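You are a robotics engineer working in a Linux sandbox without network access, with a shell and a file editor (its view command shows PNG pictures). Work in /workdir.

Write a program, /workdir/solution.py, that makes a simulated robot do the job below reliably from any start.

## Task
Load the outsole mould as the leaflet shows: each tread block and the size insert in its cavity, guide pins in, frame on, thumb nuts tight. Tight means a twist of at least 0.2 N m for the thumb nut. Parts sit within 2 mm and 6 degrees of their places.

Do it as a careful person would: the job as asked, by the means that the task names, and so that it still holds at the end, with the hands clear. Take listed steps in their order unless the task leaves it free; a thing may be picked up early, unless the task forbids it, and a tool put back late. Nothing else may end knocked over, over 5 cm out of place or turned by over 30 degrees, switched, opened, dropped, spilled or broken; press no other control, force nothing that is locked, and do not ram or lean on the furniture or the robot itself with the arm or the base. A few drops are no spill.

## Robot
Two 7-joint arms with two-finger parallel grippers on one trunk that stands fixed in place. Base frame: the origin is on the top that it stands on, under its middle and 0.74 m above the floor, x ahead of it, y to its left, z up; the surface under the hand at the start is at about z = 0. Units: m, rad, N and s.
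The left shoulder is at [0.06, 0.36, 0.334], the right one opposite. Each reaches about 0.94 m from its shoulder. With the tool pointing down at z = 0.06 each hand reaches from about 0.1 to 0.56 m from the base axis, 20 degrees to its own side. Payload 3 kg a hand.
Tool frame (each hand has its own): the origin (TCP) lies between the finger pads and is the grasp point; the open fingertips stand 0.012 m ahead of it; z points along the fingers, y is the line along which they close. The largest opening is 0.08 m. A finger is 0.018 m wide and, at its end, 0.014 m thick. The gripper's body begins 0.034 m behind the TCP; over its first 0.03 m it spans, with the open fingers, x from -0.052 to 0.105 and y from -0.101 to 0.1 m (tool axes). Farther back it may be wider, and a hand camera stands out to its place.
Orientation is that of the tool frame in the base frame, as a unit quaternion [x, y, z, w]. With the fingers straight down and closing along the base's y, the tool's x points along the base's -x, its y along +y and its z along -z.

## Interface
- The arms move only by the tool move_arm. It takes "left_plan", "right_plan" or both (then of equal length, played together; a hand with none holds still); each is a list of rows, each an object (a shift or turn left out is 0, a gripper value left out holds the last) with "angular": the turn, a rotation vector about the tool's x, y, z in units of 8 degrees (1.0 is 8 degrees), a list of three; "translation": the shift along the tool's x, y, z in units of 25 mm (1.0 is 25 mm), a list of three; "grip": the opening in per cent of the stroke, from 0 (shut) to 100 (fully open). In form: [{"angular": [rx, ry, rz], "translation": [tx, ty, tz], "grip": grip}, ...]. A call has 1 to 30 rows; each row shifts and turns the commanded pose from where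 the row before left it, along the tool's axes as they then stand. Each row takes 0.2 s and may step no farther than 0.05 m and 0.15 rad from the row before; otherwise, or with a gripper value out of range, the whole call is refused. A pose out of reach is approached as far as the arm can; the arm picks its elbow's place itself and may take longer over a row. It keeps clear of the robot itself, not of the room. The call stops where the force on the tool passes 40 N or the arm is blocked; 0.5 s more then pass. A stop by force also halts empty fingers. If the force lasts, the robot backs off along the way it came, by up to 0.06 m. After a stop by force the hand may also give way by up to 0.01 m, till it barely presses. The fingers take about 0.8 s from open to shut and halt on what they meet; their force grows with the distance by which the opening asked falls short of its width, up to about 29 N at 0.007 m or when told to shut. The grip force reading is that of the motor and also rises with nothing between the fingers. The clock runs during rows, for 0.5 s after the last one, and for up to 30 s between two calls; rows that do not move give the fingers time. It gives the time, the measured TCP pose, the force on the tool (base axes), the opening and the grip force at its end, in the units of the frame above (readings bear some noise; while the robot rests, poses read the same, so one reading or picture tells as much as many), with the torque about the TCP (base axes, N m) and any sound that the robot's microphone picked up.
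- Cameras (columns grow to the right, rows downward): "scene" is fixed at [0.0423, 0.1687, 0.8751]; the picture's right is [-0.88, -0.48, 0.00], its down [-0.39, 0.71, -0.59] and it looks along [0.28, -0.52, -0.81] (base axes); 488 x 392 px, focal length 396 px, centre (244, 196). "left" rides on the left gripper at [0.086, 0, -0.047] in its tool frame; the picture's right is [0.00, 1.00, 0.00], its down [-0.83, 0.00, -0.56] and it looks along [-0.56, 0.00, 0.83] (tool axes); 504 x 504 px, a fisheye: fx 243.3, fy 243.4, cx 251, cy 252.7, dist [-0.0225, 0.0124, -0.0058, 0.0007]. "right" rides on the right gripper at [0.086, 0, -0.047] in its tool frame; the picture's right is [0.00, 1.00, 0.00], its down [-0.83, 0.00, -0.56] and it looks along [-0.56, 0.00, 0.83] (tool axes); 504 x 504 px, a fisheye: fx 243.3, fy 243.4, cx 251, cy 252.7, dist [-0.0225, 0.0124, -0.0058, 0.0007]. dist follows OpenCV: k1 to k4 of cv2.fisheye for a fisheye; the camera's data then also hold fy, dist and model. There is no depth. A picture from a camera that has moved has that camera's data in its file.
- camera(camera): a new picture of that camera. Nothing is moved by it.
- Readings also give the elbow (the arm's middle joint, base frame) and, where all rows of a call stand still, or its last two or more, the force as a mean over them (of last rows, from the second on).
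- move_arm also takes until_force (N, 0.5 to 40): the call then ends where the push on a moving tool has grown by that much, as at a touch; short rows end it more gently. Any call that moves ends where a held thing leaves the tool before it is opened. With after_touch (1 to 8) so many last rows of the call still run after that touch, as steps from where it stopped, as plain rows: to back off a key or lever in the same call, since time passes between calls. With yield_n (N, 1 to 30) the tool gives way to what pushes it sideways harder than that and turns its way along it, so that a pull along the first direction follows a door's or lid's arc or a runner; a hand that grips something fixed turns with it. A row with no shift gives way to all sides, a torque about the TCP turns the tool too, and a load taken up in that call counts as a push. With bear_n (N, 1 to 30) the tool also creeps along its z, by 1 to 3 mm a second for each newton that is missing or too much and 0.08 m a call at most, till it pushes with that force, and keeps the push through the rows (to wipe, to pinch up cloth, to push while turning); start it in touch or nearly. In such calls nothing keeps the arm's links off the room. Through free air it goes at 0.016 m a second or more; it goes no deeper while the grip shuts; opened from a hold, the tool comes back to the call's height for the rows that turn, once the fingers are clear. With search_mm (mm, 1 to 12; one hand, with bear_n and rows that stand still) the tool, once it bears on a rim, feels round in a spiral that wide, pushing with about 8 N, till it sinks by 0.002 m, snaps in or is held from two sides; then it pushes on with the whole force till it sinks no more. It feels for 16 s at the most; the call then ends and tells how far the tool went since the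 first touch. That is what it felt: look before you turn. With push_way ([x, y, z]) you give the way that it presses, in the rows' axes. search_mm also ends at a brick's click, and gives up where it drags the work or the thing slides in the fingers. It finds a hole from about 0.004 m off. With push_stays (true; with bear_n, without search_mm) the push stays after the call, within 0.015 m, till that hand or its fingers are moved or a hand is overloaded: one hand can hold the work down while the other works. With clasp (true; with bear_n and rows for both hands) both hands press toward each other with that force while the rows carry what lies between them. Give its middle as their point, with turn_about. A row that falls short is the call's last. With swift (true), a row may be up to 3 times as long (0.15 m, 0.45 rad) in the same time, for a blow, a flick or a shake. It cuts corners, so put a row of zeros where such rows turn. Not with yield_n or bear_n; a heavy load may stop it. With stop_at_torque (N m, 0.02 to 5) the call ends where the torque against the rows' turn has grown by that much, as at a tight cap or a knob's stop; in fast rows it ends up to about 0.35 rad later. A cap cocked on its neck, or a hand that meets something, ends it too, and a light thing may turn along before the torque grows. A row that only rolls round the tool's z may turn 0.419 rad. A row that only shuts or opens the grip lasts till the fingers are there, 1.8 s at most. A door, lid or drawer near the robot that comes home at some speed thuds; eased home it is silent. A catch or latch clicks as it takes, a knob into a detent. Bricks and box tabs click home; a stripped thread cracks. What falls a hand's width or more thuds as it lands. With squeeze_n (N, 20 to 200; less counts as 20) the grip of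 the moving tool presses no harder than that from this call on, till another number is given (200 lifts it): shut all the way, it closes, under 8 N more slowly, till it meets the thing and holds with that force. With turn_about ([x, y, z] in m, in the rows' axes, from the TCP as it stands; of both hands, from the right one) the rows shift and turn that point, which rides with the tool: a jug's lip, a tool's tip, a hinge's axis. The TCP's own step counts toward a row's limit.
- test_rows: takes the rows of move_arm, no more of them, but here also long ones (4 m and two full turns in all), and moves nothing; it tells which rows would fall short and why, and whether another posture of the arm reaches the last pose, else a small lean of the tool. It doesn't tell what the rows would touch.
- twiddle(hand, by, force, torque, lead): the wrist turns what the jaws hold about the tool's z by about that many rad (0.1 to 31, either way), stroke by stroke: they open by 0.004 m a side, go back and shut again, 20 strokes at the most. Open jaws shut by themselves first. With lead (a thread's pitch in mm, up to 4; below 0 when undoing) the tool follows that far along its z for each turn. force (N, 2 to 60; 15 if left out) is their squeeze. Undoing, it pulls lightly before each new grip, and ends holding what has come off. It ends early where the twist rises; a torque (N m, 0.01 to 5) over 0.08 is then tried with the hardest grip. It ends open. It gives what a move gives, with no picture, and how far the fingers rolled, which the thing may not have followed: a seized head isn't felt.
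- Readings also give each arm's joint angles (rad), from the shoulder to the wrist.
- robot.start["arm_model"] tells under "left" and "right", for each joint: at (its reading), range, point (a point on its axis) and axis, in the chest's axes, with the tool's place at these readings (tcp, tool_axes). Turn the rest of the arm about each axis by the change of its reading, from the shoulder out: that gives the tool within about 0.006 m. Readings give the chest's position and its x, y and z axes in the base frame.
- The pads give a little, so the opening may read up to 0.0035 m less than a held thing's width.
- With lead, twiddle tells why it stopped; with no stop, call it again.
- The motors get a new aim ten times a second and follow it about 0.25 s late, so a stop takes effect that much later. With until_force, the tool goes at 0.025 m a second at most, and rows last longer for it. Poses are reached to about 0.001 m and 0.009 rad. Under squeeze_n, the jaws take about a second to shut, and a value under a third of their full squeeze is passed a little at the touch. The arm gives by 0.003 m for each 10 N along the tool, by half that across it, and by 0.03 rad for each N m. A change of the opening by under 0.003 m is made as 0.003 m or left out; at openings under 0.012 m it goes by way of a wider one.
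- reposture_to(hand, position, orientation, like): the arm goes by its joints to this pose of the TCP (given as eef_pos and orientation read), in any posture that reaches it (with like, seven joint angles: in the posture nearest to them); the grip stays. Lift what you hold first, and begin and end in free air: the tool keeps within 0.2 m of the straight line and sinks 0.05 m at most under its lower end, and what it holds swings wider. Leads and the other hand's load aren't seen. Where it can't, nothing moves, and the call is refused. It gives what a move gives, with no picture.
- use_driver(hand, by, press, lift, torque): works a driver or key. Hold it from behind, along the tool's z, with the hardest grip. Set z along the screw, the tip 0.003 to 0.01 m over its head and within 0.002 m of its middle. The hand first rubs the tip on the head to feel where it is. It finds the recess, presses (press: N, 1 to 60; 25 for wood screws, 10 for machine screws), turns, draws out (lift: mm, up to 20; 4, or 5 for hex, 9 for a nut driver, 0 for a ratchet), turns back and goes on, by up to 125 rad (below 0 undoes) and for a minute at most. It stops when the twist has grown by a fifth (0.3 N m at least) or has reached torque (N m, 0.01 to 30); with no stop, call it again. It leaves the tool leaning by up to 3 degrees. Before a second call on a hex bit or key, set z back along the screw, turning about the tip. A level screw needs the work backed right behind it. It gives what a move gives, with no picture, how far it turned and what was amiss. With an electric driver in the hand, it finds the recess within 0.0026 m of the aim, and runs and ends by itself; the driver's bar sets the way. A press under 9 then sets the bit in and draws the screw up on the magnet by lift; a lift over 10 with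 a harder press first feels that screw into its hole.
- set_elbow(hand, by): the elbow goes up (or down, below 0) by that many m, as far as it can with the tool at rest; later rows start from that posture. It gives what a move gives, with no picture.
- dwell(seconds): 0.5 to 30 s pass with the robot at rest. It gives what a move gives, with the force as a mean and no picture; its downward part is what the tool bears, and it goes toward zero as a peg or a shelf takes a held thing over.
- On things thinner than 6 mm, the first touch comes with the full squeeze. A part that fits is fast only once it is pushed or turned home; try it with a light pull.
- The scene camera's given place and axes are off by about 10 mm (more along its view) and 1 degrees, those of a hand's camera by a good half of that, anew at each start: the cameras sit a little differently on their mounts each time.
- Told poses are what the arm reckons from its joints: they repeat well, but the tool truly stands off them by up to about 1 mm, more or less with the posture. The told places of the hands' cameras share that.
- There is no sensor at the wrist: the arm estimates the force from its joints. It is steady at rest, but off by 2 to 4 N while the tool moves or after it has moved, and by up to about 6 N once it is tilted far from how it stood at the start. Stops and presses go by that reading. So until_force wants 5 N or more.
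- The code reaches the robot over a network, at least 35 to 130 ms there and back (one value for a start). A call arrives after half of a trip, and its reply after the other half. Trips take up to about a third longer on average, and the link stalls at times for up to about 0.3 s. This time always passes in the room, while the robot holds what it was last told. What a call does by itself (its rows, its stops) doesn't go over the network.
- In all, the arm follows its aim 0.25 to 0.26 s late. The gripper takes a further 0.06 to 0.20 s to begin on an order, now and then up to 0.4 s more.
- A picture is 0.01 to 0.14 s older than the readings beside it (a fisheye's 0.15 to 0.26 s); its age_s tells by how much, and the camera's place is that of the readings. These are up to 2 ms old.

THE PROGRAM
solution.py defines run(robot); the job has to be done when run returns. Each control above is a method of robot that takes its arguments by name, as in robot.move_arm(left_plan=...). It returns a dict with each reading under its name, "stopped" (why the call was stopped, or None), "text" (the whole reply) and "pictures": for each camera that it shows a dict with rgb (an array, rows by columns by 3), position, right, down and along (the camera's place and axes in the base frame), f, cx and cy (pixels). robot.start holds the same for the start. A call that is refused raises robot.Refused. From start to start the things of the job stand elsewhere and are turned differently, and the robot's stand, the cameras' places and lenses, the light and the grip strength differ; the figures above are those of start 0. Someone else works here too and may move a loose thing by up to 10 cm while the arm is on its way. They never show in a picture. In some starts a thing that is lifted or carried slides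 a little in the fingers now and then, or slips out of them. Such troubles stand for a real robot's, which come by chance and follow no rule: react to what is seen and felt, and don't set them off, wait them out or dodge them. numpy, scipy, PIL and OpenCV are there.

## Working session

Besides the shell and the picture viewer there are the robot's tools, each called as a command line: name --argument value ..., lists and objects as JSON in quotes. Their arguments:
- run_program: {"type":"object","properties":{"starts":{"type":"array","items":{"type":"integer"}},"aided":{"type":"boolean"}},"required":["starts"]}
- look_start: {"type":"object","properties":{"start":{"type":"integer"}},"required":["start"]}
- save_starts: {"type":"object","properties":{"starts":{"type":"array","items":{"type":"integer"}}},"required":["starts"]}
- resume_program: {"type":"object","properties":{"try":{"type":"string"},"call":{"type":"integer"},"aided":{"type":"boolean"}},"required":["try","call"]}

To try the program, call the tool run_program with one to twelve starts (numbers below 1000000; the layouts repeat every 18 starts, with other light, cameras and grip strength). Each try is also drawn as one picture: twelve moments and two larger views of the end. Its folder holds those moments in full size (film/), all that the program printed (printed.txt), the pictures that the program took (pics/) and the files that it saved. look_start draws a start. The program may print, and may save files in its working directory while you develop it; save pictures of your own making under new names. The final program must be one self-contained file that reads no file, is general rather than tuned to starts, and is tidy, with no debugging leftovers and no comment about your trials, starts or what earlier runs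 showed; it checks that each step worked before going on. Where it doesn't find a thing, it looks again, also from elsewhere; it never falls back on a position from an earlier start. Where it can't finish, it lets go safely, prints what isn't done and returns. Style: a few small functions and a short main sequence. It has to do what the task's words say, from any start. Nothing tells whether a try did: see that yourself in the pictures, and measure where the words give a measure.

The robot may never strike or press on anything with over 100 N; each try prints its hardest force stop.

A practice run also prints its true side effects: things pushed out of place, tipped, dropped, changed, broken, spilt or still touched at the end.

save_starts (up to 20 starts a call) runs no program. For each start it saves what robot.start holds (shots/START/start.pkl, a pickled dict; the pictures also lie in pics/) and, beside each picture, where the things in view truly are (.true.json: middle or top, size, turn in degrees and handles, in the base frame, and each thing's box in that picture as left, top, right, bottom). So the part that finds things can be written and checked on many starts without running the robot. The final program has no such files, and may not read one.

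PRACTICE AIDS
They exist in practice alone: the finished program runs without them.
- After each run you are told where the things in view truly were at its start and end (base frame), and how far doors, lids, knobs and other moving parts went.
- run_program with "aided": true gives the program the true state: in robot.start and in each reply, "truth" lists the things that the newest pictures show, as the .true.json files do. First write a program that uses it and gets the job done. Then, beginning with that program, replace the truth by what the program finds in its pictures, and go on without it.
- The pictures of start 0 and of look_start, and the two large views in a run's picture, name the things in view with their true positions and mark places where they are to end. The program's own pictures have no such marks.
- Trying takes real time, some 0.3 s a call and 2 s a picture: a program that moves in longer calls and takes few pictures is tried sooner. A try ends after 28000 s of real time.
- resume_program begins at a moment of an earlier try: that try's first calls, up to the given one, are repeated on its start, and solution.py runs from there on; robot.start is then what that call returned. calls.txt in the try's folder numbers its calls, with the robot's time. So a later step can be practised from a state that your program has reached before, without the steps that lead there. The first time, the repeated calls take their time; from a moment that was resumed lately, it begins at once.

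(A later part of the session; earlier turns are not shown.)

```bash
cd /workdir && cat src/d_arms.py
```

```text
# ---------------------------------------------------------------- arms

def beads(a, b, radius, count):
    return [np.append(p, radius) for p in np.linspace(a, b, count)]


HAND_BALLS = np.array(
    beads([-0.01, -0.091, -0.045], [-0.01, 0.091, -0.045], 0.011, 13)
    + beads([0.01, -0.091, -0.045], [0.01, 0.091, -0.045], 0.011, 13)
    + beads([0, -0.08, -0.065], [0, 0.08, -0.065], 0.023, 7) + beads([0, -0.08, -0.092], [0, 0.08, -0.092], 0.023, 7)
    + [[-0.041, y, z, 0.013] for y in (-0.009, 0.009) for z in (-0.055, -0.078)]
    + [[0.092, 0, -0.06, 0.024], [0.055, 0, -0.085, 0.012], [0, 0, -0.125, 0.045], [0, 0, -0.16, 0.046]])


def finger_balls(gap):
    tips = [[x, s * (gap / 2 + y), z, 0.004] for s in (-1, 1) for x in (-0.005, 0.005) for y in (0.004, 0.01)
            for z in (0.008, 0)]
    return np.array(tips + [[0, s * (gap / 2 + 0.014), -0.02, 0.012] for s in (-1, 1)])


def hand_balls(T, gap):
    balls = np.vstack([finger_balls(gap), HAND_BALLS])
    return np.column_stack([apply(T, balls[:, :3]), balls[:, 3]])


def hand_screen(gap):
    """The hand's body and fingers as they block its camera's sight."""
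    fingers = [layers(oblong(21, width, (0, s * (gap / MM / 2 + width / 2 - 0.5))), low, high) for s in (-1, 1)
               for width, low, high in ((17, -12, 13), (30, -40, -6))]
    return Solid(fingers + [layers(oblong(50, 210), -120, -31)], spacing=1000)


def solve_turn(axis, v, a, value, branch):
    """The turn of v about an axis that makes its product with a equal a value, and whether there is one."""
    along = dot(v, axis) * dot(a, axis)
    cos, sin = dot(a, v) - along, dot(a, np.cross(axis, v))
    ratio = (value - along) / np.hypot(cos, sin)
    return np.arctan2(sin, cos) + branch * np.arccos(ratio.clip(-1, 1)), abs(ratio) <= 1


def angle_about(axis, v, w):
    return np.arctan2(dot(axis, np.cross(v, w)), dot(v, w) - dot(v, axis) * dot(w, axis))


class Chain:
    """An arm's kinematics and its bulk as balls."""

    def __init__(self, model, chest):
        self.at = np.array(model["at"])
        self.low, self.high = np.array(model["range"]).T
        self.least = np.maximum(self.low, [-9, -9, -2.0, 0.57, -1.65, 0.02, -9])
        self.most = np.minimum(self.high, [9, 9, 2.0, 9, 1.65, 9, 9])
        self.point = apply(chest, np.array(model["point"]))
        self.axis = unit(np.array(model["axis"]) @ chest[:3, :3].T)
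        self.tool = chest @ pose(Rotation.from_matrix(np.transpose(model["tool_axes"])).as_matrix(), model["tcp"])
        self.foot = self.point[0] * [1, 1, 0]
        self.side = np.sign(self.foot[1])
        links = self.link_balls()
        self.balls = np.vstack(links)
        self.link = np.concatenate([[i] * len(balls) for i, balls in enumerate(links)])

    def link_balls(self):
        foot, (shoulder, bend, elbow, wrist) = self.foot, self.point[[1, 2, 3, 5]]
        a2, a4, a6 = -self.side * self.axis[[1, 3, 5]]
        upper, fore = unit(bend - shoulder), self.axis[4] * np.sign(self.axis[4] @ (wrist - elbow))
        neck, top = apply(self.tool, np.array([[0, 0, -0.207], [0, 0, -0.247]]))
        return [[[*foot + 0.03 * Z, 0.078], [*foot + 0.09 * Z, 0.066], [*foot + 0.03 * Z - 0.08 * X, 0.085]],
                beads(foot + 0.15 * Z, foot + 0.21 * Z, 0.058, 2)
                + beads(shoulder - 0.04 * a2 - 0.06 * Z, shoulder - 0.072 * a2, 0.058, 2),
                beads(shoulder + 0.072 * a2, shoulder + 0.04 * a2 + 0.06 * upper, 0.058, 2)
                + beads(shoulder, shoulder + 0.19 * upper, 0.058, 4),
                beads(shoulder + 0.25 * upper, elbow + 0.055 * a4, 0.058, 2),
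                beads(elbow - 0.055 * a4, wrist - 0.31 * fore, 0.058, 2),
                beads(wrist - 0.26 * fore, wrist - 0.21 * fore, 0.056, 2) + [[*wrist + 0.07 * a6, 0.055]]
                + beads(wrist - 0.15 * fore + 0.05 * a6, wrist - 0.06 * fore + 0.08 * a6, 0.04, 3),
                beads(wrist, neck, 0.05, 3) + [[*top, 0.045]],
                np.column_stack([apply(self.tool, HAND_BALLS[:, :3]), HAND_BALLS[:, 3]])]

    def joint(self, i, by):
        R = spin(self.axis[i], by)
        return pose(R, self.point[i] - R @ self.point[i])

    def frames(self, q):
        q = np.atleast_2d(q)
        T = [np.tile(np.eye(4), (len(q), 1, 1))]
        for i in range(7):
            T.append(T[-1] @ self.joint(i, q[:, i] - self.at[i]))
        return np.stack(T, 1)

    def forward(self, q):
        return self.frames(q)[:, 7] @ self.tool

    def centres(self, q):
        T = self.frames(q)[:, self.link]
        return rotated(T[..., :3, :3], self.balls[:, :3]) + T[..., :3, 3]

    def postures(self, T, count=110):
        """Joint angles that put the tool at T, with the elbow and the wrist bent the usual way."""
        last, shoulder_branch = np.tile(np.linspace(self.low[6], self.high[6], count), 2), np.repeat([-1, 1], count)
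        a, (shoulder, elbow, wrist) = self.axis, self.point[[1, 3, 5]]
        d = np.zeros((7, len(last)))
        d[6] = last - self.at[6]
        G = T @ inv(self.tool) @ self.joint(6, -d[6])
        R, upper, fore = G[:, :3, :3], shoulder - elbow, wrist - elbow
        v = rotated(R.transpose(0, 2, 1), shoulder - R @ wrist - G[:, :3, 3])
        d[3], spans = solve_turn(a[3], fore, upper, (upper @ upper + fore @ fore - dot(v, v)) / 2, -1)
        w = spin(a[3], -d[3]) @ upper - fore
        d[5], bends = solve_turn(a[5], v, a[4], w @ a[4], -self.side)
        d[4] = angle_about(a[4], rotated(spin(a[5], d[5]), v), w)
        R = R @ (spin(a[3], d[3]) @ spin(a[4], d[4]) @ spin(a[5], d[5])).transpose(0, 2, 1)
        d[1], _ = solve_turn(a[1], a[2], a[0], R @ a[2] @ a[0], shoulder_branch)
        d[0] = angle_about(a[0], spin(a[1], d[1]) @ a[2], R @ a[2])
        d[2] = angle_about(a[2], a[1], (spin(a[0], d[0]) @ spin(a[1], d[1])).transpose(0, 2, 1) @ R @ a[1])
        q = self.low + (d.T + self.at - self.low) % (2 * np.pi)
        return q[spans & bends & (self.spare(q) > 0.03)]

    def spare(self, q):
        return np.minimum(q - self.least, self.most - q).min(-1)

    def strain(self, q):
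        """How awkward postures are."""
        return 0.15 * (q[:, 2] ** 2 + q[:, 4] ** 2) + 0.03 / self.spare(q) + 0.1 / (q[:, 3] - 0.5)


def ball_gap(centres, radii, others, other_radii):
    squares = dot(centres, centres)[:, :, None] + dot(others, others)[:, None] - 2 * centres @ others.transpose(0, 2, 1)
    return (np.sqrt(abs(squares)) - radii[:, None] - other_radii).min((1, 2))


def box_gap(centres, radii, boxes):
    """The least distance of each set of balls from the boxes (pose, half sizes)."""
    back, half = inv(np.array([T for T, _ in boxes])), np.array([h for _, h in boxes])
    x, y, z = (abs(centres @ back[:, i, :3].T + back[:, i, 3]) - half[:, i] for i in range(3))
    outside = np.sqrt(np.maximum(x, 0) ** 2 + np.maximum(y, 0) ** 2 + np.maximum(z, 0) ** 2)
    return (np.where(outside > 0, outside, np.maximum(np.maximum(x, y), z)) - radii[:, None]).min((1, 2))


def rows_between(start, end, step, least=1):
    """Rows that take the tool straight from one pose to another."""
    six = as_six(inv(start) @ end)
    roll = abs(six[:5]).max() < 1e-9
    six[:5] *= not roll
    count = int(np.ceil(max(np.linalg.norm(six[:3]) / step, np.linalg.norm(six[3:]) / (0.3 if roll else 0.14), least)))
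    return [{"angular": (six[3:] / count / np.radians(8)).tolist(),
             "translation": (six[:3] / count @ nudge(six * i / count)[:3, :3] / 0.025).tolist()} for i in range(count)]


class Load(NamedTuple):
    """What a hand holds: the part, the way it was meant to be held and its pose in the tool's frame."""
    part: Part
    hold: tuple
    pose: np.ndarray


class Arm:
    """One arm with its gripper and camera.

    `aim` is the commanded pose, `hover` the pose from which it went down, `shunned` poses at which it failed."""

    def __init__(self, cell, name):
        start = cell.robot.start
        self.cell, self.name = cell, name
        self.chain = Chain(start["arm_model"][name], pose(np.transpose(start["chest axes"]), start["chest position"]))
        self.aim = self.tool
        self.mount = np.eye(4)
        self.lens = inv(self.chain.tool) @ View(start["pictures"][name]).told
        self.load, self.hover, self.shunned, self.known = None, None, [], {}
        q = self.chain.postures(pose(p=self.chain.foot) @ turn(Z, self.chain.side * 35) @ shift(0.36, 0, 0.36) @ DOWN)
        self.rest = q[self.chain.strain(q).argmin()]

    def reading(self, key):
        return np.array(self.cell.readings[f"{self.name}_{key}"])

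    @property
    def tool(self):
        return pose(Rotation.from_quat(self.reading("orientation")).as_matrix(), self.reading("eef_pos"))

    @property
    def joints(self):
        return self.reading("joint angles")

    @property
    def gap(self):
        return float(self.reading("finger_gap"))

    @property
    def other(self):
        return next(arm for arm in self.cell.arms if arm is not self)

    def shun(self, T):
        self.shunned.append(T)
        self.known.clear()

    def look(self):
        picture = self.cell.robot.camera(camera=self.name)["pictures"][self.name]
        view = View(picture, self.mount)
        view.tool = view.told @ inv(self.lens)
        view.screens = hand_screen(self.gap).placed(view.tool)
        return view

    def look_from(self, q):
        """Take a picture from a posture; the view tells how to take it again."""
        self.cell.use(self)
        self.travel(q)
        view = self.look()
        view.n = REC.n  #DBG
        view.again = functools.partial(self.look_from, q)
        return view

    def move(self, *targets, step=0.04, rest=0, gap=None, **stops):
        """Go straight through the poses; tells whether one of the stops asked for ended the move."""
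        rows = [row for a, b in zip((self.aim, *targets), targets) for row in rows_between(a, b, step)] + [{}] * rest
        if gap is not None:
            rows[0]["grip"] = 100 * min(gap / STROKE, 1)
        self.aim = targets[-1]
        return any(self.cell.call("move_arm", **{f"{self.name}_plan": rows[i:i + 30]}, **stops) for i in range(0, len(rows), 30))

    def feel(self, T, beyond=0.0, step=0.002):
        """Go down gently to a pose, or that much beyond it; gives how far above the pose the tool halts."""
        if self.move(shift(z=-beyond) @ T, step=step, until_force=TOUCH):
            self.aim = shift(z=self.tool[2, 3] - T[2, 3]) @ T
        return self.tool[2, 3] - T[2, 3]

    def grip(self, gap):
        """Open or shut the fingers, anew if a jolt halts them; gives their gap."""
        self.load, plan = None, {f"{self.name}_plan": [{"grip": 100 * min(gap / STROKE, 1)}]}
        try:
            self.cell.call("move_arm", **plan)
        except Trouble:
            self.cell.call("move_arm", **plan)
        return self.gap

    def withdraw(self):
        """Leave the things on the table by the way that the tool came."""
        if self.hover is not None and np.linalg.norm(self.hover[:3, 3] - self.aim[:3, 3]) > 0.005:
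            up = shift(z=min(LIFT, self.hover[2, 3] - self.aim[2, 3])) @ self.aim
            self.move(up, pose(self.aim[:3, :3], self.hover[:3, 3]))
        self.hover = None

    def body_gap(self, q, beside):
        """How far postures keep from the robot's own body and from the other arm in the posture `beside`."""
        chain, twin = self.chain, self.other.chain
        centres, radii = chain.centres(q), chain.balls[:, 3]
        near, far, big = chain.link <= 2, chain.link >= 5, radii > 0.02
        own = ball_gap(centres[:, far], radii[far], centres[:, near], radii[near])
        both = ball_gap(centres[:, big], radii[big], twin.centres(beside)[:, big], radii[big])
        mast = box_gap(centres[:, ~near], radii[~near] + 0.015 * (chain.link[~near] < 7), MAST)
        return np.minimum(np.minimum(own, both - 0.005) - BODY_MARGIN, mast - MAST_MARGIN)

    def room_gap(self, q, boxes):
        outer = self.chain.link >= 3
        return box_gap(self.chain.centres(q)[:, outer], self.chain.balls[outer, 3], boxes)

    def choices(self, T, beside):
        """The postures that put the tool at T clear of everything, and their costs."""
        key = T.round(6).tobytes() + beside.tobytes()
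            q = self.chain.postures(T)
            q = q[::1 + len(q) // 16]
            gap = np.minimum(self.body_gap(q, beside), self.room_gap(q, self.cell.boxes()) - 0.003) if len(q) else np.zeros(0)
            failures = sum(np.all(np.less(apart(T, failed), (0.012, 12))) for failed in self.shunned)
            self.known[key] = q[gap > 0], self.chain.strain(q[gap > 0]) + 0.004 / (gap[gap > 0] + 0.002) + 2 * failures

    def postures_for(self, poses, beside=None):
        """The cost of the best way to reach the poses in turn and its joint angles at each of them."""
        paths, cost = [], 0
        for T, other in zip(poses, itertools.repeat(self.other.rest) if beside is None else beside):
            q, here = self.choices(T, other)
            if not len(q):
                return np.inf, None
            if paths:
                jump = abs(paths[-1][:, None] - q).max(-1)
                nearest = jump.argmin(1)
                here, q = np.where(jump.min(1) < 0.6, here[nearest] + jump.min(1), np.inf), q[nearest]
            paths.append(q)
            cost = cost + here
            if not np.isfinite(cost).any():
                return np.inf, None
        best = np.argmin(cost + 0.03 * abs(paths[0] - self.joints).sum(1))
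        return cost[best] / len(poses), np.array(paths)[:, best]

    def posture_for(self, poses):
        cost, path = self.postures_for(poses)
        return cost, None if path is None else path[0]

    def leeway(self, q, boxes):
        """For each posture the gaps to the robot, from the arm to the room, and from fingers and load to the room."""
        small, T = finger_balls(self.gap), self.chain.forward(q)
        if self.load:
            small = np.vstack([small, np.pad(apply(self.load.pose, self.load.part.solid.corners[::3]), ((0, 0), (0, 1)))])
        centres = rotated(T[:, None, :3, :3], small[:, :3]) + T[:, None, :3, 3]
        return np.column_stack([self.body_gap(q, self.other.joints), self.room_gap(q, boxes),
                                box_gap(centres, small[:, 3], boxes)])

    def passable(self, a, b, boxes):
        q = np.linspace(a, b, int(abs(b - a).max() / 0.04) + 3)
        tcp = self.chain.forward(q)[:, :3, 3]
        stray = np.linalg.norm(tcp - np.linspace(tcp[0], tcp[-1], len(q)), axis=1).max()
        if stray > 0.17 or tcp[:, 2].min() < min(tcp[0, 2], tcp[-1, 2]) - 0.035:
            return False
        gaps = self.leeway(q, boxes)
        share = np.linspace(0, 1, len(q))[:, None]
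        run = 0.04 * abs(b - a).max()
        wanted = np.minimum(np.minimum(gaps[0] + run * share, gaps[-1] + run * (1 - share)) - 0.003, [0.0, 0.025, 0.012])
        return bool((gaps >= wanted).all())

    def route(self, goal, attempt):
        """Postures to pass through on the way to a goal posture, or None; later attempts stray farther."""
        start, boxes = self.joints, self.cell.boxes() + [CLUTTER]
        if not attempt and self.passable(start, goal, boxes):
            return [goal]
        rng, nodes = self.cell.rng, [self.rest]
        for share, rise, out in itertools.product((0, 0.3, 0.5, 0.7, 1), (0.07, 0.14, 0.24), (0, 0.1)):
            between = start + share * (goal - start)
            T = self.chain.forward(between)[0]
            q = self.chain.postures(shift(*rise * Z + out * unit(T[:3, 3] * [1, 1, 0] - self.chain.foot)) @ T)
            nodes += list(q[np.argsort(abs(q - between).sum(1))[:1]])
        nodes = np.array(nodes)
        scattered = nodes[rng.integers(len(nodes), size=120)] + rng.normal(0, 0.3 + 0.07 * attempt, (120, 7))
        nodes = np.vstack([nodes, scattered]) if attempt < 2 else scattered
        nodes = nodes[(self.chain.spare(nodes) > 0.06) & (self.leeway(nodes, boxes) > [0.01, 0.035, 0.025]).all(1)]
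        nodes = np.vstack([start, goal, nodes])
        length = np.linalg.norm((nodes[:, None] - nodes) * [1, 1, 0.8, 0.8, 0.5, 0.5, 0.3], axis=-1) + 0.6
        length[0, 1] = np.inf
        checked = set()
        while len(checked) < 400:
            before = dijkstra(length, indices=0, return_predecessors=True)[1]
            if before[1] < 0:
                break
            way = [1]
            while way[0]:
                way.insert(0, before[way[0]])
            for i, j in zip(way, way[1:]):
                if (i, j) not in checked and not self.passable(nodes[i], nodes[j], boxes):
                    length[i, j] = np.inf
                checked.add((i, j))
            if np.isfinite(length[way[:-1], way[1:]]).all():
                return list(nodes[way[1:]])
        return None

    def travel(self, goal):
        """Go by the joints to a posture, clear of everything known."""
        self.withdraw()
        for attempt in range(8):
            way = [] if abs(self.joints - goal).max() < 0.02 else self.route(goal, attempt)
            if way is not None and all(self.swing(q) for q in way):
                return
        self.shun(self.chain.forward(goal)[0])
        raise Trouble(f"the {self.name} arm finds no way")

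    def approach(self, goal):
        """Travel to a posture from which the tool is to go down."""
        self.travel(goal)
        self.hover = self.aim

    def swing(self, q):
        T = self.chain.forward(q)[0]
        try:
            self.cell.call("reposture_to", hand=self.name, position=T[:3, 3].tolist(), like=q.tolist(),
                           orientation=Rotation.from_matrix(T[:3, :3]).as_quat().tolist())
        except self.cell.robot.Refused:
            return False
        arrived = apart(self.tool, T)[0] < 0.004
        self.aim = T if arrived else self.tool
        return arrived
```

```bash
cd /workdir && cat src/e_cell.py src/f_search.py
```

```text
# ---------------------------------------------------------------- the workplace as the robot knows it

class Cell:
    """The robot, its latest readings and where things were last seen."""

    def __init__(self, robot):
        self.robot, self.readings = robot, dict(robot.start)
        self.rng = np.random.default_rng(0)
        self.arms = [Arm(self, name) for name in ("left", "right")]
        self.active = self.arms[1]
        self.feet = np.vstack([arm.chain.balls[arm.chain.link == 0] for arm in self.arms])
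        self.mould = self.leaflet = None
        self.overview = []
        self.fillings = [cavity_part(name, colour, outline) for name, (_, colour, outline) in CAVITIES.items()]
        self.pins = [guide_pin(f"{end} guide pin", hole) for end, hole in zip(("heel", "toe"), PIN_HOLES)]
        self.frame = Part("frame", "blue", FRAME, (0, 0, 20), 0, FRAME_BULK)
        self.nuts = [thumb_nut(f"{side} thumb nut", stud) for side, stud in zip(("far", "near"), STUDS)]
        self.parts = self.fillings + self.pins + [self.frame] + self.nuts

    def call(self, control, **arguments):
        """Use a control; tells whether a stop that was asked for ended it. Any other stop is trouble."""
        reply = getattr(self.robot, control)(**arguments)
        self.readings.update(reply)
        stopped = reply["stopped"] or ""
        trouble = "" if "asked" in stopped or "until_force" in arguments and "force" in stopped else stopped
        for arm in self.arms:
            arm.known.clear()
            if f"{arm.name} hand out of reach" in reply["text"]:
                arm.shun(arm.aim)
                arm.aim, trouble = arm.tool, f"the {arm.name} arm falls short"
            if stopped and (f"{arm.name}_plan" in arguments or arguments.get("hand") == arm.name):
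                arm.aim = arm.tool
            if arm.load and (arm.gap < 3 * MM or f"({arm.name} hand): the held thing left" in stopped):
                arm.load.part.lose(arm.tool[:3, 3])
                arm.load, trouble = None, f"it slipped out of the {arm.name} hand"
                print('   SLIP at', (apply(inv(self.mould), arm.tool[:3, 3]) * 1000).round(), 'call', REC.n)  #DBG
        if trouble:
            raise Trouble(trouble)
        return bool(stopped)

    def boxes(self):
        """What the arms have to keep clear of."""
        if self.mould is None:
            return [(shift(z=-0.3), (2, 2, 0.5)), (shift(1.0, 0, 0), (0.42, 2, 0.27))]
        leaflet, half = (self.mould @ shift(y=0.352), 0.27) if self.leaflet is None else (self.leaflet, 0.214)
        board = leaflet @ shift(y=-0.099) @ turn(X, -28) @ shift(0, 0.065, 0.15), (half, 0.065, 0.155)
        return [TABLE, board] + [(self.mould @ T, half) for T, half in NEIGHBOURS.boxes]

    def pieces(self, but=None):
        """The low things on the table as convex pieces, leaving out one part or solid."""
        things = [(MOULD, self.mould), (FITTINGS, self.mould)] + [(p.bulk, p.pose) for p in self.parts if p is not but]
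        return [piece for solid, T in things if T is not None and solid is not but for piece in solid.placed(T)]

    def clearance(self, T, gap, part):
        """How far a hand at T with that gap between its fingers keeps from all that stands on the table but the part."""
        balls = hand_balls(T, gap)
        centres, radii = balls[None, :, :3], balls[:, 3]
        margins = np.where(np.arange(len(balls))[::-1] < len(HAND_BALLS), BODY_MARGIN - 2 * MM, FINGER_MARGIN)
        room = min(box_gap(centres, radii, self.boxes()[1:] + MAST)[0] - 2 * MM,
                   ball_gap(centres, radii + margins, self.feet[None, :, :3], self.feet[:, 3])[0])
        return min(room, piece_gaps(self.pieces(part), balls).min()) if room > 0 else room

    def in_workplace(self, point):
        u, v, _ = apply(inv(self.mould), point)
        return (abs(u) < 0.5 and -0.28 < v and box_gap(point[None, None], np.zeros(1), self.boxes()[1:] + MAST)[0] > 0
                and (np.linalg.norm(self.feet[:, :3] - point, axis=1) > self.feet[:, 3] + 0.01).all())

    def on_mould(self, part):
        return part.middle is not None and bool((abs(apply(inv(self.mould), part.middle)[:2]) < (0.16, 0.075)).all())

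    def kin(self, colour):
        return [part for part in self.parts if part.colour == colour and not part.done]

    def use(self, arm):
        """Make room for an arm by sending the other to its rest."""
        if abs(arm.other.joints - arm.other.rest).max() > 0.3:
            arm.other.travel(arm.other.rest)
        self.active = arm

    def peek(self, point, distance, arms=None, yaws=range(0, 360, 30), tilts=(19, 0, 35), aslants=(19,), unlike=()):
        """Take a picture of a point from the handiest pose at that distance, from another side than some views.

        The line of sight is aslant of the fingers; the first of the tilts and of the aslants is preferred."""
        options = []
        for arm, yaw, tilt, aslant in itertools.product(arms or self.arms, yaws, tilts, aslants):
            T = turn(Z, yaw) @ turn(Y, tilt) @ DOWN
            sight = apply(T @ turn(Y, -aslant), Z)
            T[:3, 3] = point - apply(T, arm.lens[:3, 3]) - distance * sight
            likeness = max([sight @ unit(point - view.eye) for view in unlike] + [0.6])
            cost, q = arm.posture_for([T]) if likeness < 0.9 else (np.inf, None)
            if np.isfinite(cost) and arm.leeway(q, self.boxes())[0, 2] > 0.02:
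                cost += 0.1 * abs(q - arm.joints).sum() + (arm is not self.active) + 8 * likeness
                options.append((cost + 0.01 * abs(tilt - tilts[0]) + 0.02 * abs(aslant - aslants[0]), arm, q))
        for _, arm, q in sorted(options, key=lambda option: option[0])[:3]:
            with contextlib.suppress(Trouble):
                return arm.look_from(q)
        return None


def spot_pattern(view, feature, drawing, yaws):
    """The pose on the mould's top level at which a drawing (outlines and their values) best fits a picture's feature."""
    size = 3 * MM
    flat, seen, grid = rectify(view, view.rgb, np.append(view.eye[:2], PLATE_TOP), 0.5, size)
    tone = np.log(flat.clip(0) + 12) @ np.float32(feature)
    tone = cv2.GaussianBlur(np.where(seen, tone - np.median(tone[seen]), 0), (0, 0), 1)
    places = []
    for yaw in yaws:
        pattern = np.zeros((121, 121), np.float32)
        for outline, value in drawing:
            corners = outline @ turn(Z, yaw)[:2, :2].T * MM / size + 60
            cv2.fillPoly(pattern, [np.round(corners * 16).astype(np.int32)], value, shift=4)
        plate = abs(pattern)
        match, mean, square = (cv2.matchTemplate(t, k / plate.sum(), cv2.TM_CCORR) for t, k in (
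            (tone, pattern - plate * pattern.sum() / plate.sum()), (tone, plate), (tone ** 2, plate)))
        match /= np.sqrt((square - mean ** 2).clip(0) + 0.02)
        row, column = np.unravel_index(match.argmax(), match.shape)
        places.append((match.max(), shift(*grid[row + 60, column + 60, :2]) @ turn(Z, yaw)))
    return max(places, key=lambda place: place[0])[1]


def spot_mould(view, yaws):
    """The mould's pose in one picture, by the pattern of its dark cavities, and how well it fits."""
    T = spot_pattern(view, (1 / 3,) * 3, [(PLATE, 1)] + [(c[2], -1) for c in CAVITIES.values()], yaws)
    sight = (view.eye - T[:3, 3]) / view.eye[2]
    fits = [fit(MOULD, shift(*sight * rise) @ T, [view], (8, 8, 8, 1, 1, 2), (5, 4, 3, 2, 1.5))
            for rise in np.array([0, -5, 5, -10, 10, -15, 15]) * MM]
    return max(fits, key=lambda f: f[1])


def spot_frame(views):
    """The frame's pose, by its blue rails in the first of the views, and how well it fits them all."""
    T = spot_pattern(views[0], (-1, 0, 1), [(oblong(330, 160), -1), (PLATE, 1), (OPENING, -1)], range(0, 360, 3))
    sight = (views[0].eye - T[:3, 3]) / views[0].eye[2]
    for slack, leans in (((5, 5, 2, 1, 0.5, 2), [(0, 0)]), ((5, 5, 5, 4, 2, 2), itertools.product((0, 8, -8, 16, -16), (0, 6, -6)))):
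        fits = [fit(FRAME, shift(*sight * (z - 12) * MM + 12 * MM * Z) @ T @ turn(X, roll) @ turn(Y, pitch), views, slack, (6, 4, 3, 2, 1.5))
                for roll, pitch in leans for z in (0, 12, 24, 36)]
        best = max(fits, key=lambda f: f[1])
        if best[1] > 0.7:
            break
    return best


def level(T, z=0.0):
    return shift(T[0, 3], T[1, 3], z) @ turn(Z, heading(T))


def find_mould(cell):
    for arm in cell.arms:
        arm.move(shift(-0.06, 0, max(0.36 - arm.aim[2, 3], 0)) @ arm.aim)
    for y in (-0.2, 0.2, -0.45, 0.0, 0.45):
        view = cell.peek(np.array([0.28, y, 0]), 0.4)
        T, share = spot_mould(view, range(0, 360, 4)) if view else (None, 0)
        if share > 0.5:
            cell.mould = level(T)
            return
    raise Trouble("the mould is not to be seen")


def calibrate(cell, arm):
    """Work out how the arm's camera truly sits, from pictures of the mould taken from several sides."""
    corners = raised(oblong(0.2, 0.1), PLATE_TOP)
    seen, x = [], np.zeros(9)

    def mould(x):
        return cell.mould @ nudge([x[6], x[7], 0, 0, 0, x[8]])

    def misses(x):
        return np.concatenate([(apply(told @ nudge(x[:6]), local) - apply(mould(x), corners)).ravel()
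                               for told, local in seen] + [0.03 * x])

    for yaw, distance, along in ((0, 0.24, -0.08), (90, 0.19, 0.12), (180, 0.19, -0.08), (-90, 0.19, 0.12)):
        points = (apply(cell.mould, np.array([-u * arm.chain.side, 0, PLATE_TOP])) for u in (along, 0.0, 0.1))
        view = next(filter(None, (cell.peek(p, distance, [arm], (yaw, yaw - 30, yaw + 30)) for p in points)), None)
        T, share = spot_mould(view, heading(cell.mould) + np.array([-2, 0, 2])) if view else (None, 0)
        print('   view', yaw, round(share, 2))  #DBG
        if share > 0.5:
            seen.append((view.told, apply(inv(view.pose) @ T, corners)))
            x = least_squares(misses, x, x_scale=0.01).x
            arm.mount = nudge(x[:6])
    if len(seen) < 2:
        raise Trouble(f"the {arm.name} camera does not see the mould")
    print(arm.name, len(seen), 'mount', (x * 1000).round(1), 'rms', (misses(x).std() * 1000).round(2))  #DBG
    cell.mould = mould(x)
    print('mould', cell.mould[:2, 3] * 1000, heading(cell.mould))  #DBG


# ---------------------------------------------------------------- finding the parts

def sightings(cell, views):
    """Patches that may be loose parts, each as the nearest view shows it: colour, point, view."""
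    found, kept = [], []
    for view in views:
        found += [(*patch, view) for patch in patches(view, np.append(view.eye[:2], 10 * MM), 0.85 * view.eye[2])]
    fixed = LEAFLET.placed(cell.leaflet) + NEIGHBOURS.placed(cell.mould) + FITTINGS.placed(cell.mould)[2:4]
    for colour, point, view in sorted(found, key=lambda f: np.linalg.norm(f[1] - f[2].eye)):
        hiding = fixed + (MOULD.placed(cell.mould) if colour in ("grey", "black") else [])
        if (cell.in_workplace(point) and not crosses(hiding, point[None], view.eye)[0]
                and all(colour != other[0] or np.linalg.norm(point - other[1]) > 0.015 for other in kept)):
            kept.append((colour, point, view))
    return kept


def explained(cell, colour, point, view):
    """Whether the line of sight through a point meets a known part of that colour."""
    return any(np.linalg.norm(np.cross(unit(point - view.eye), part.middle - point)) < 0.016
               for part in cell.parts if part.colour == colour and part.pose is not None)


def assign(cell, part, T):
    """Note a part's pose; what was thought to lie there is somewhere else."""
    lowest = part.solid.lowest(T)
    part.pose = shift(z=-lowest) @ T if lowest < 2.5 * MM else T
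    for other in cell.kin(part.colour):
        if other is not part and other.pose is not None and np.linalg.norm(other.middle - part.middle) < 0.014:
            other.pose = None


def notice(cell, views):
    """Note the blocks that stand plainly on the table in the views; gives the other patches, likeliest first."""
    tried = []
    for colour, point, view in sightings(cell, views):
        if cell.kin(colour) and not explained(cell, colour, point, view):
            tried.append((*recognise(cell.kin(colour), point, view), (colour, point, view)))
    noted, puzzles, pieces = set(), [], cell.pieces()
    for share, T, part, sighting in best(tried, None):
        _, point, view = sighting
        if share > 0.7 and upright(T) and not (part.round or part in noted) and not crosses(pieces, point[None], view.eye)[0]:
            assign(cell, part, T)
            noted.add(part)
            print(f'   noticed {part.name} {share:.2f}', (apply(inv(cell.mould), part.middle) * 1000).round(), truth_of(part, T))  #DBG
        else:
            puzzles.append(sighting)
    return puzzles


def all_round(cell, point, distance):
    """Slanting views of a point from three sides."""
    views = []
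    for _ in range(3):
        views += filter(None, [cell.peek(point, distance, tilts=(0, 14, 28, 42, -20), aslants=(36, 52, 12), unlike=views)])
    return views


def bare(cell, view, earlier=None):
    """A view that shows only the edges which nothing known explains."""
    known = [(MOULD, cell.mould), (MOULD, shift(z=-6 * MM) @ cell.mould), (FITTINGS, cell.mould)]
    known += [(part.solid, part.pose) for part in cell.parts if part.pose is not None]
    known += [(FRAME, shift(z=-8 * MM) @ cell.frame.pose)] if cell.frame.pose is not None else []
    return view.without(known, earlier)


def appraise(cell, part, T, views):
    """How well a part at a pose fits the views; less if it would float or lie inside something, or has the wrong colour."""
    points, middle, pieces = apply(T, part.solid.points), apply(T, part.solid.centre if part.round else part.core), cell.pieces(part)
    views = [view.behind(pieces, middle, 0.04) for view in views]
    share, T, _ = settle(part, T, views, freedom(part), reaches=(1.5,))
    balls, inner = np.pad(points, ((0, 0), (0, 1))), middle + 0.5 * (points - middle)
    tints = np.concatenate([view.sample(view.tint, view.project(inner)[None])[0, view.shows(inner)] for view in views])
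    floats = min(piece_gaps(pieces, balls).min(), points[:, 2].min()) > 4 * MM
    sunk = piece_gaps(pieces, balls[points[:, 2] > points[:, 2].mean()]).min() < -2 * MM or points[:, 2].min() < -3 * MM
    tinted = tints.sum() / max(len(tints), 1) / (0.9 if part in cell.pins else 0.55)
    return share * min(tinted, 1) ** 2 - 0.15 * (floats or sunk), T, part


def identify(cell, parts, point, views):
    """Note which of the parts, all of one colour, the views show near a point."""
    views = [bare(cell, view).tinted(parts[0].colour) for view in views]
    fits = [appraise(cell, part, T, views) for part in parts for _, T, _ in puzzle_out(part, point, views)]
    share, T, part = best(fits, 1)[0]
    print(f'   examined {part.name} {share:.2f} slant {slant(T):.0f}', (apply(inv(cell.mould) @ T, part.solid.centre) * 1000).round(1), len(views), truth_of(part, T), 'call', REC.n)  #DBG
    if share > (0.37 if part in cell.pins else 0.48):
        assign(cell, part, T)


def examine(cell, parts, point):
    """Look closely from several sides for one of the parts near a point."""
    point = np.append(point[:2], PLATE_TOP)
    views = all_round(cell, point, 0.16)
    if views[1:]:
        identify(cell, parts, point, views)


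def on_top(cell, point, view):
    """A point near the table, or where the line of sight to it meets what lies on the mould or frame."""
    hidden = crosses(cell.pieces(), point[None], view.eye)[0]
    return point + hidden * (view.eye - point) * 0.014 / (view.eye[2] - point[2])


def clear_up(cell, puzzles, wanted):
    """Examine the patches that may be one of the wanted parts."""
    for colour, point, view in puzzles:
        lost = [part for part in cell.kin(colour) if part.pose is None]
        if set(lost) & set(wanted) and not explained(cell, colour, point, view):
            examine(cell, lost, on_top(cell, point, view))


def glance(cell, part, point):
    """Look for a part round a point."""
    if part is cell.frame:
        views = all_round(cell, point * [1, 1, 0], 0.22)
        T, share = max([spot_frame(views[i:] + views[:i]) for i in range(len(views))] + [(part.pose, 0.5)], key=lambda f: f[1])
        print('   frame', round(share, 2), T is not None and (fmt(inv(cell.mould) @ T), truth_of(part, T)))  #DBG
        part.pose = T
    elif part in cell.pins:
        examine(cell, [part], point)
    else:
        clear_up(cell, notice(cell, filter(None, [cell.peek(point * [1, 1, 0], 0.25)])), [part])


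def odd_spots(cell, part, pairs, compare):
    """Where views show edges of a part's colour that nothing known explains, nor their earlier views if compared."""
    spots, points = [], []
    for view, earlier in pairs:
        view = bare(cell, view, earlier if compare else None).tinted(part.colour)
        view.screens = view.screens + LEAFLET.placed(cell.leaflet) + NEIGHBOURS.placed(cell.mould)
        spots += [(plainness, on_top(cell, point, view)) for plainness, point in oddities(view, 0.8 * view.eye[2])]
    for _, point in best(spots, None):
        if cell.in_workplace(point) and all(np.linalg.norm(point - other) > 0.03 for other in points):
            points.append(point)
    print('   spots', [(apply(inv(cell.mould), p)[:2] * 1000).round().astype(int).tolist() for p in points[:6]], 'call', REC.n)  #DBG
    return points


def hunt(cell, part):
    """Look over the whole table again: first at what is new since the survey, then at all that is unexplained."""
    pairs = []
    for earlier in cell.overview:
        with contextlib.suppress(Trouble):
            pairs.append((earlier.again(), earlier))
    puzzles = notice(cell, [view for view, _ in pairs])
    for compare in (True, False):
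        for point in odd_spots(cell, part, pairs, compare)[:4] if part.pose is None else ():
            if part.pose is None:
                examine(cell, [part], point)
        clear_up(cell, puzzles * compare, [part])


def find(cell, part):
    """Make sure of where a part is: look round where it was last, then all over the table, then from elsewhere."""
    if part.pose is None and part.last is not None:
        if cell.frame.pose is not None and not cell.frame.done and np.linalg.norm(part.last - cell.frame.middle) < 0.18:
            glance(cell, cell.frame, cell.frame.middle)
        glance(cell, part, part.last)
    if part.pose is None and part is not cell.frame:
        hunt(cell, part)
    for u, v in LOOKOUTS:
        if part.pose is None:
            glance(cell, part, apply(cell.mould, np.array([u, v, 0])))
    if part.pose is None:
        part.stuck, part.last = part.last is None, None
        raise Trouble("it is not to be seen")


def survey(cell):
    """Find everything on the table."""
    cell.overview = views = [view for view in (cell.peek(apply(cell.mould, np.array([u, v, 0])), 0.28) for u, v in LOOKOUTS) if view]
    cell.leaflet = max((fit(LEAFLET, cell.mould @ shift(u, 0.352), views, (8, 8, 0, 0, 0, 2), (6, 4, 2.5, 1.5))
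                        for u in np.arange(-0.1, 0.101, 0.01)), key=lambda f: f[1])[0]
    T, share = spot_frame([min(views, key=lambda view: np.linalg.norm(view.eye - apply(cell.mould, 0.16 * Y)))])
    print('frame', round(share, 2), as_six(inv(cell.mould) @ T) * 1000, 'leaflet', as_six(inv(cell.mould) @ cell.leaflet) * 1000)  #DBG
    cell.frame.pose = T if share > 0.5 else None
    for pin, stand in zip(cell.pins, PIN_STANDS):
        pin.pose = cell.mould @ shift(*np.multiply(stand, MM))
    clear_up(cell, notice(cell, views), cell.fillings + cell.nuts)
    for part in cell.parts:
        with contextlib.suppress(Trouble):
            find(cell, part)
        part.stuck = False
```

```bash
cd /workdir && cat src/g_handling.py src/y_debug.py
```

```text
# ---------------------------------------------------------------- planning how to hold and move a part

TILTS = (0, 15, -12, 28, -22, 38, 48)
TOPPLE = 30


class Hold(NamedTuple):
    """A way to grip a part: the tool's pose in the part's frame, the width gripped and how poor a way it is.

    Where shutting the fingers draws the part over, `outcome` is the hold that this ends in."""
    tool: np.ndarray
    width: float
    cost: float
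    outcome: tuple = None


def hand_pose(point, yaw, tilt):
    """The tool at a point, fingers down but for a tilt about the closing line (camera up when above 0)."""
    return shift(*point) @ turn(Z, yaw) @ DOWN @ turn(Y, tilt)


def touching(T, point):
    """The tool turned as at T with the lowest spot of its shut fingertips on a point."""
    tips = apply(T, FINGERTIPS)
    return shift(*point - tips[tips[:, 2] < tips[:, 2].min() + 1.5 * MM].mean(0)) @ T


def hold_on(part, floor, yaw, tilt, aside=0.0):
    """A grip from the top, with the fingertips above a floor and aside by a share of the way to the part's end."""
    points = np.vstack([part.solid.corners, part.solid.points])
    x, y, _ = (points[points[:, 2] > floor] @ turn(Z, yaw)[:3, :3]).T
    along = (x.min() + x.max()) / 2 + aside * (np.ptp(x) / 2 - 2 * MM)
    waist, y = np.ptp(y[abs(x - along) < 4 * MM]), y[abs(x - along) < 9 * MM]
    dip = 5 * MM * np.cos(np.radians(tilt)) + 9 * MM * np.sin(np.radians(abs(tilt)))
    T = turn(Z, yaw) @ hand_pose((along, (y.min() + y.max()) / 2, floor + dip), 0, tilt) @ shift(z=-7 * MM)
    cost = 0.3 * (np.ptp(y) > np.ptp(x) + MM) + 0.6 * (yaw % 90 > 0) + abs(tilt) / 25
    return Hold(T, np.ptp(y), cost + abs(aside) * (9 - 8 * waist / np.ptp(y)))


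def holds(part, yaw_step=90):
    """The ways to grip a part from its top, best first; only square ones serve to put it in its place."""
    ways = itertools.product(range(0, 360, 360 if part.round else yaw_step), TILTS)
    return sorted((hold_on(part, part.floor, *way) for way in ways), key=lambda hold: hold.cost)


def cramped_holds(part):
    """Grips for a tight corner: near the part's end, or begun off centre with the fingers wide open."""
    ways = itertools.product((part.floor, 3 * MM), range(0, 360, 360 if part.round else 8), range(-28, 61, 8),
                             (0, 0.5, -0.5, 0.8, -0.8, 1, -1))
    return [Hold(hold.tool @ shift(y=by), hold.width + 2 * abs(by), hold.cost + abs(by) / 0.02, hold)
            for hold in (hold_on(part, *way) for way in ways) if hold.width < STROKE - SPREAD
            for by in np.array([0, -0.5, 0.5]) * (STROKE - SPREAD - hold.width)]


def alike(part, T):
    """The poses that are as good as T."""
    return [T @ turn(Z, yaw) for yaw in range(0, 360, 20 if part.round and upright(T) else 360)]


class Reach(NamedTuple):
    """A way to a part: its cost, the part's pose, and the tool's pose and the posture where the approach begins."""
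    cost: float = np.inf
    at: np.ndarray = None
    hover: np.ndarray = None
    posture: np.ndarray = None
    sweep: float = 0


def cheapest(*ways):
    return min(ways, key=lambda way: way[0])


def reach(cell, arm, part, hold, poses, lift=LIFT):
    """The best way for an arm to hold a part at one of the poses."""
    best = Reach()
    for at in poses:
        T = at @ hold.tool
        room = cell.clearance(T, hold.width + SPREAD, part)
        if room < 0.5 * MM or not np.isfinite(arm.posture_for([T])[0]):
            continue
        near = shift(z=lift) @ T
        outward = unit(min((T[:3, 3] * [1, 1, 0] - foot for foot in (0, arm.chain.foot, arm.other.chain.foot)), key=np.linalg.norm))
        for extra, hover in ((0, near @ shift(z=-0.05)), (0.3, shift(*0.045 * outward + 0.02 * Z) @ near)):
            cost, q = arm.posture_for([hover, near, T])
            best = cheapest(best, Reach(cost + extra + 0.6 * MM / room, at, hover, q))
            if cost < 1:
                break
    return best


def turning(cell, arm, part, hold):
    """The best way for an arm to hold a nut on its stud with room to turn it to and fro."""
    poses = [cell.mould @ part.place @ turn(Z, -yaw) for yaw in range(0, 720, 15)]
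    free = 2 * [cell.clearance(at @ hold.tool, hold.width + SPREAD, part) > 0.5 * MM
                and np.isfinite(arm.posture_for([at @ hold.tool])[0]) for at in poses[:24]]
    best = Reach()
    for steps in (12, 9, 6, 3):
        for first in range(0, 24, 1 + steps // 6):
            if all(free[first:first + steps + 1]) and 4 / steps < best.cost:
                near = shift(z=LIFT) @ poses[first] @ hold.tool
                stroke = [at @ hold.tool for at in poses[first:first + steps:2] + [poses[first + steps]]]
                cost, q = arm.posture_for([near @ shift(z=-0.05), near] + stroke)
                best = cheapest(best, Reach(cost + 4 / steps, poses[first], near @ shift(z=-0.05), q, 15 * steps))
    return best


def finishes(cell, part):
    """The arms and holds that can set a part in its place, cheapest first: cost, arm, hold, reach."""
    ways = []
    for hold, arm in itertools.product(holds(part), cell.arms):
        if hold.cost < min([way[0] for way in ways], default=np.inf) + (0 if part in cell.nuts else 1):
            goal = cell.mould @ part.place
            end = turning(cell, arm, part, hold) if part in cell.nuts else reach(cell, arm, part, hold, alike(part, goal))
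            ways.append((hold.cost + end.cost, arm, hold, end))
    return sorted((way for way in ways if np.isfinite(way[0])), key=lambda way: way[0])


def direct_plan(cell, part, start, ways, limit):
    """The best plan under a cost limit that takes a part from a pose to its place: cost, arm, hold, both reaches."""
    best = (limit,)
    for cost, arm, hold, end in ways:
        if cost + 0.4 < best[0]:
            begin = reach(cell, arm, part, hold, alike(part, start))
            best = cheapest(best, (cost + begin.cost + 0.2 * (arm is not cell.active), arm, hold, begin, end))
    return best[1:]


def set_down(part, tool):
    """The most upright pose in which a part, held with the tool at a pose in its frame, can be left at the origin."""
    poses = DOWN @ turn(Y, np.arange(-28, 69 if part.colour == "steel" else 61)) @ inv(tool)
    T = poses[poses[:, 2, 2].argmax()]
    if part.colour == "steel" and slant(T) > 4:
        T = poses[abs(poses[:, 2, 2]).argmin()]
    hand = (hand_balls(T @ tool, 0) @ [0, 0, 1, -1]).min()
    return shift(*-apply(T, part.solid.centre) * [1, 1, 0] - min(part.solid.lowest(T), hand - 3.5 * MM) * Z) @ T


def odd_holds(part, at, cramped):
    """The ways to grip a part that is not upright; the cheap ones let it be turned far toward upright."""
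    axis, core, points, found = at[:3, 2], apply(at, part.core), apply(at, part.solid.points), []
    highest = points[:, 2].max() - 5 * MM if cramped else core[2] - 2 * MM
    for yaw, tilt, rise, aside in itertools.product(range(0, 360, 10 if cramped else 30), (-25, -22, -15, 0, 15, 30, 45),
                                                    *(((0, 4, 8, 13, 19), (0, 8, -8)) if cramped else ((0, 4, 8), (0,)))):
        T = hand_pose(core, np.degrees(np.arctan2(axis[1], axis[0])) + yaw, tilt) @ shift(aside * MM, 0, -3 * MM)
        tips = (hand_balls(T, 0) @ [0, 0, 1, -1])[:16].min()
        raise_by = max(points[:, 2].min() + 0.6 * MM - tips, 0) + rise * MM
        T = shift(z=raise_by) @ T
        x, y, z = apply(inv(T), points).T
        between = (abs(x) < 9 * MM) & (z < 12 * MM)
        if between.any() and tips + raise_by < highest and np.ptp(y[between]) < STROKE - SPREAD:
            x, y, z = x[between], y[between], z[between]
            tool = inv(at) @ T @ shift(y=(y.min() + y.max()) / 2)
            gain = (slant(at) - slant(set_down(part, tool))) / min(slant(at), 80)
            skew = abs(np.sin(np.radians(2 * yaw))) * np.hypot(*axis[:2])
            cost = 3 * (1 - gain) + skew + abs(tilt) / 200 + rise / 6
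            found.append(Hold(tool, np.ptp(y), cost / (1 + 2 * cramped) + abs(aside) / 8 + cramped * squint(x, y, z) / (2 * MM)))
    return found


def squint(x, y, z):
    """How far the spots at which two pads would touch some points (in the tool's axes) are from facing each other."""
    one, other = (np.column_stack([x, z])[abs(y - side) < 1 * MM] for side in (y.min(), y.max()))
    return np.linalg.norm(one[:, None] - other, axis=-1).min()


def grips(part, at, cramped=False):
    """The ways to lift a part from a pose, however it then sits in the fingers, best first: hold, turnover."""
    if upright(at):
        found = [(hold, np.eye(4)) for hold in (cramped_holds(part) if cramped else holds(part, 15))]
    else:
        found = [(hold, over) for over in part.turnovers for hold in odd_holds(part, at @ over, cramped)]
    return sorted(found, key=lambda grip: grip[0].cost)


def pickups(cell, part, at, options):
    """The arms and those of the grips that can lift a part from a pose, cheapest first: cost, arm, hold, reach."""
    ways = []
    for (hold, over), arm in itertools.product(options, cell.arms):
        if hold.cost < min([way[0] for way in ways], default=np.inf) + 0.6:
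            begin = reach(cell, arm, part, hold, alike(part, at @ over))
            ways += [(hold.cost + begin.cost, arm, hold, begin)] * bool(np.isfinite(begin.cost))
    return sorted(ways, key=lambda way: way[0])


def free_spots(cell, part):
    """Places on the table with room round them, away from where the part lies but on its way to the mould."""
    spots = apply(cell.mould, np.array([(u, v, 0.01) for u in np.arange(-0.36, 0.37, 0.03) for v in np.arange(-0.15, 0.2, 0.03)]))
    pieces = cell.pieces() + NEIGHBOURS.placed(cell.mould) + (FRAME.placed(cell.frame.pose) if cell.frame.pose is not None else [])
    room = np.array([piece_gaps(pieces, np.append(spot, 0)[None]).min() for spot in spots])
    goal = apply(cell.mould, part.place[:3, 3])
    way = np.linalg.norm(spots - part.middle, axis=1) + np.linalg.norm(spots - goal, axis=1) - 4 * room.clip(0, 0.08)
    return [spots[i] * [1, 1, 0] for i in np.argsort(way) if room[i] > 0.045]


def landings(cell, part, arm, hold, limit):
    """The reaches under a cost limit by which an arm can set a held part down on a free spot."""
    lying = set_down(part, hold.tool)
    for spot, yaw in itertools.product(free_spots(cell, part)[:60], range(0, 360, 45)):
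        end = reach(cell, arm, part, hold, [shift(*spot) @ turn(Z, yaw) @ lying])
        if end.cost < limit:
            yield end


def relay_plan(cell, part, ways, cramped):
    """A plan that moves a part to a free spot, if possible a handy one for its next move: arm, hold, both reaches."""
    starts = pickups(cell, part, part.pose, grips(part, part.pose, cramped))[:6]
    for slack, (_, arm, hold, begin) in itertools.product((1.2, 2.5, np.inf), starts):
        lying = set_down(part, (hold.outcome or hold).tool)
        further = grips(part, lying)[:6] if slant(lying) > TOPPLE else []
        for end in landings(cell, part, arm, hold.outcome or hold, slack + 0.5):
            if further:
                handy = any(way[3].cost < slack for way in pickups(cell, part, end.at, further))
            else:
                handy = not ways or direct_plan(cell, part, level(end.at), ways, ways[0][0] + slack + 0.2)
            if handy or slack == np.inf:
                return arm, hold, begin, end
    return ()
def fmt(T):  #DBG
    s = as_six(T)  #DBG
    return '[%.1f %.1f %.1f | %.1f %.1f %.1f]' % (*s[:3] * 1000, *np.degrees(s[3:]))  #DBG
def truth_of(part, T):  #DBG
    things = [t for t in REC.truth or [] if isinstance(t, dict)]  #DBG
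    if not things: return ''  #DBG
    c = apply(T, part.solid.centre)  #DBG
    t = min(things, key=lambda t: np.linalg.norm(c - t['centre']))  #DBG
    if np.linalg.norm(c - t['centre']) > 0.03: return 'TRUE none'  #DBG
    return 'TRUE %s yaw %.0f tilt %s' % (((t['centre'] - c) * 1000).round(1), (t['yaw'] - heading(T) + 180) % 360 - 180, t['tilt'])  #DBG
def mark(cell, text):  #DBG
    import harness  #DBG
    print(text, 'call', REC.n, 't', round(REC.clock))  #DBG
    harness.checkpoint(REC, cell)  #DBG
```

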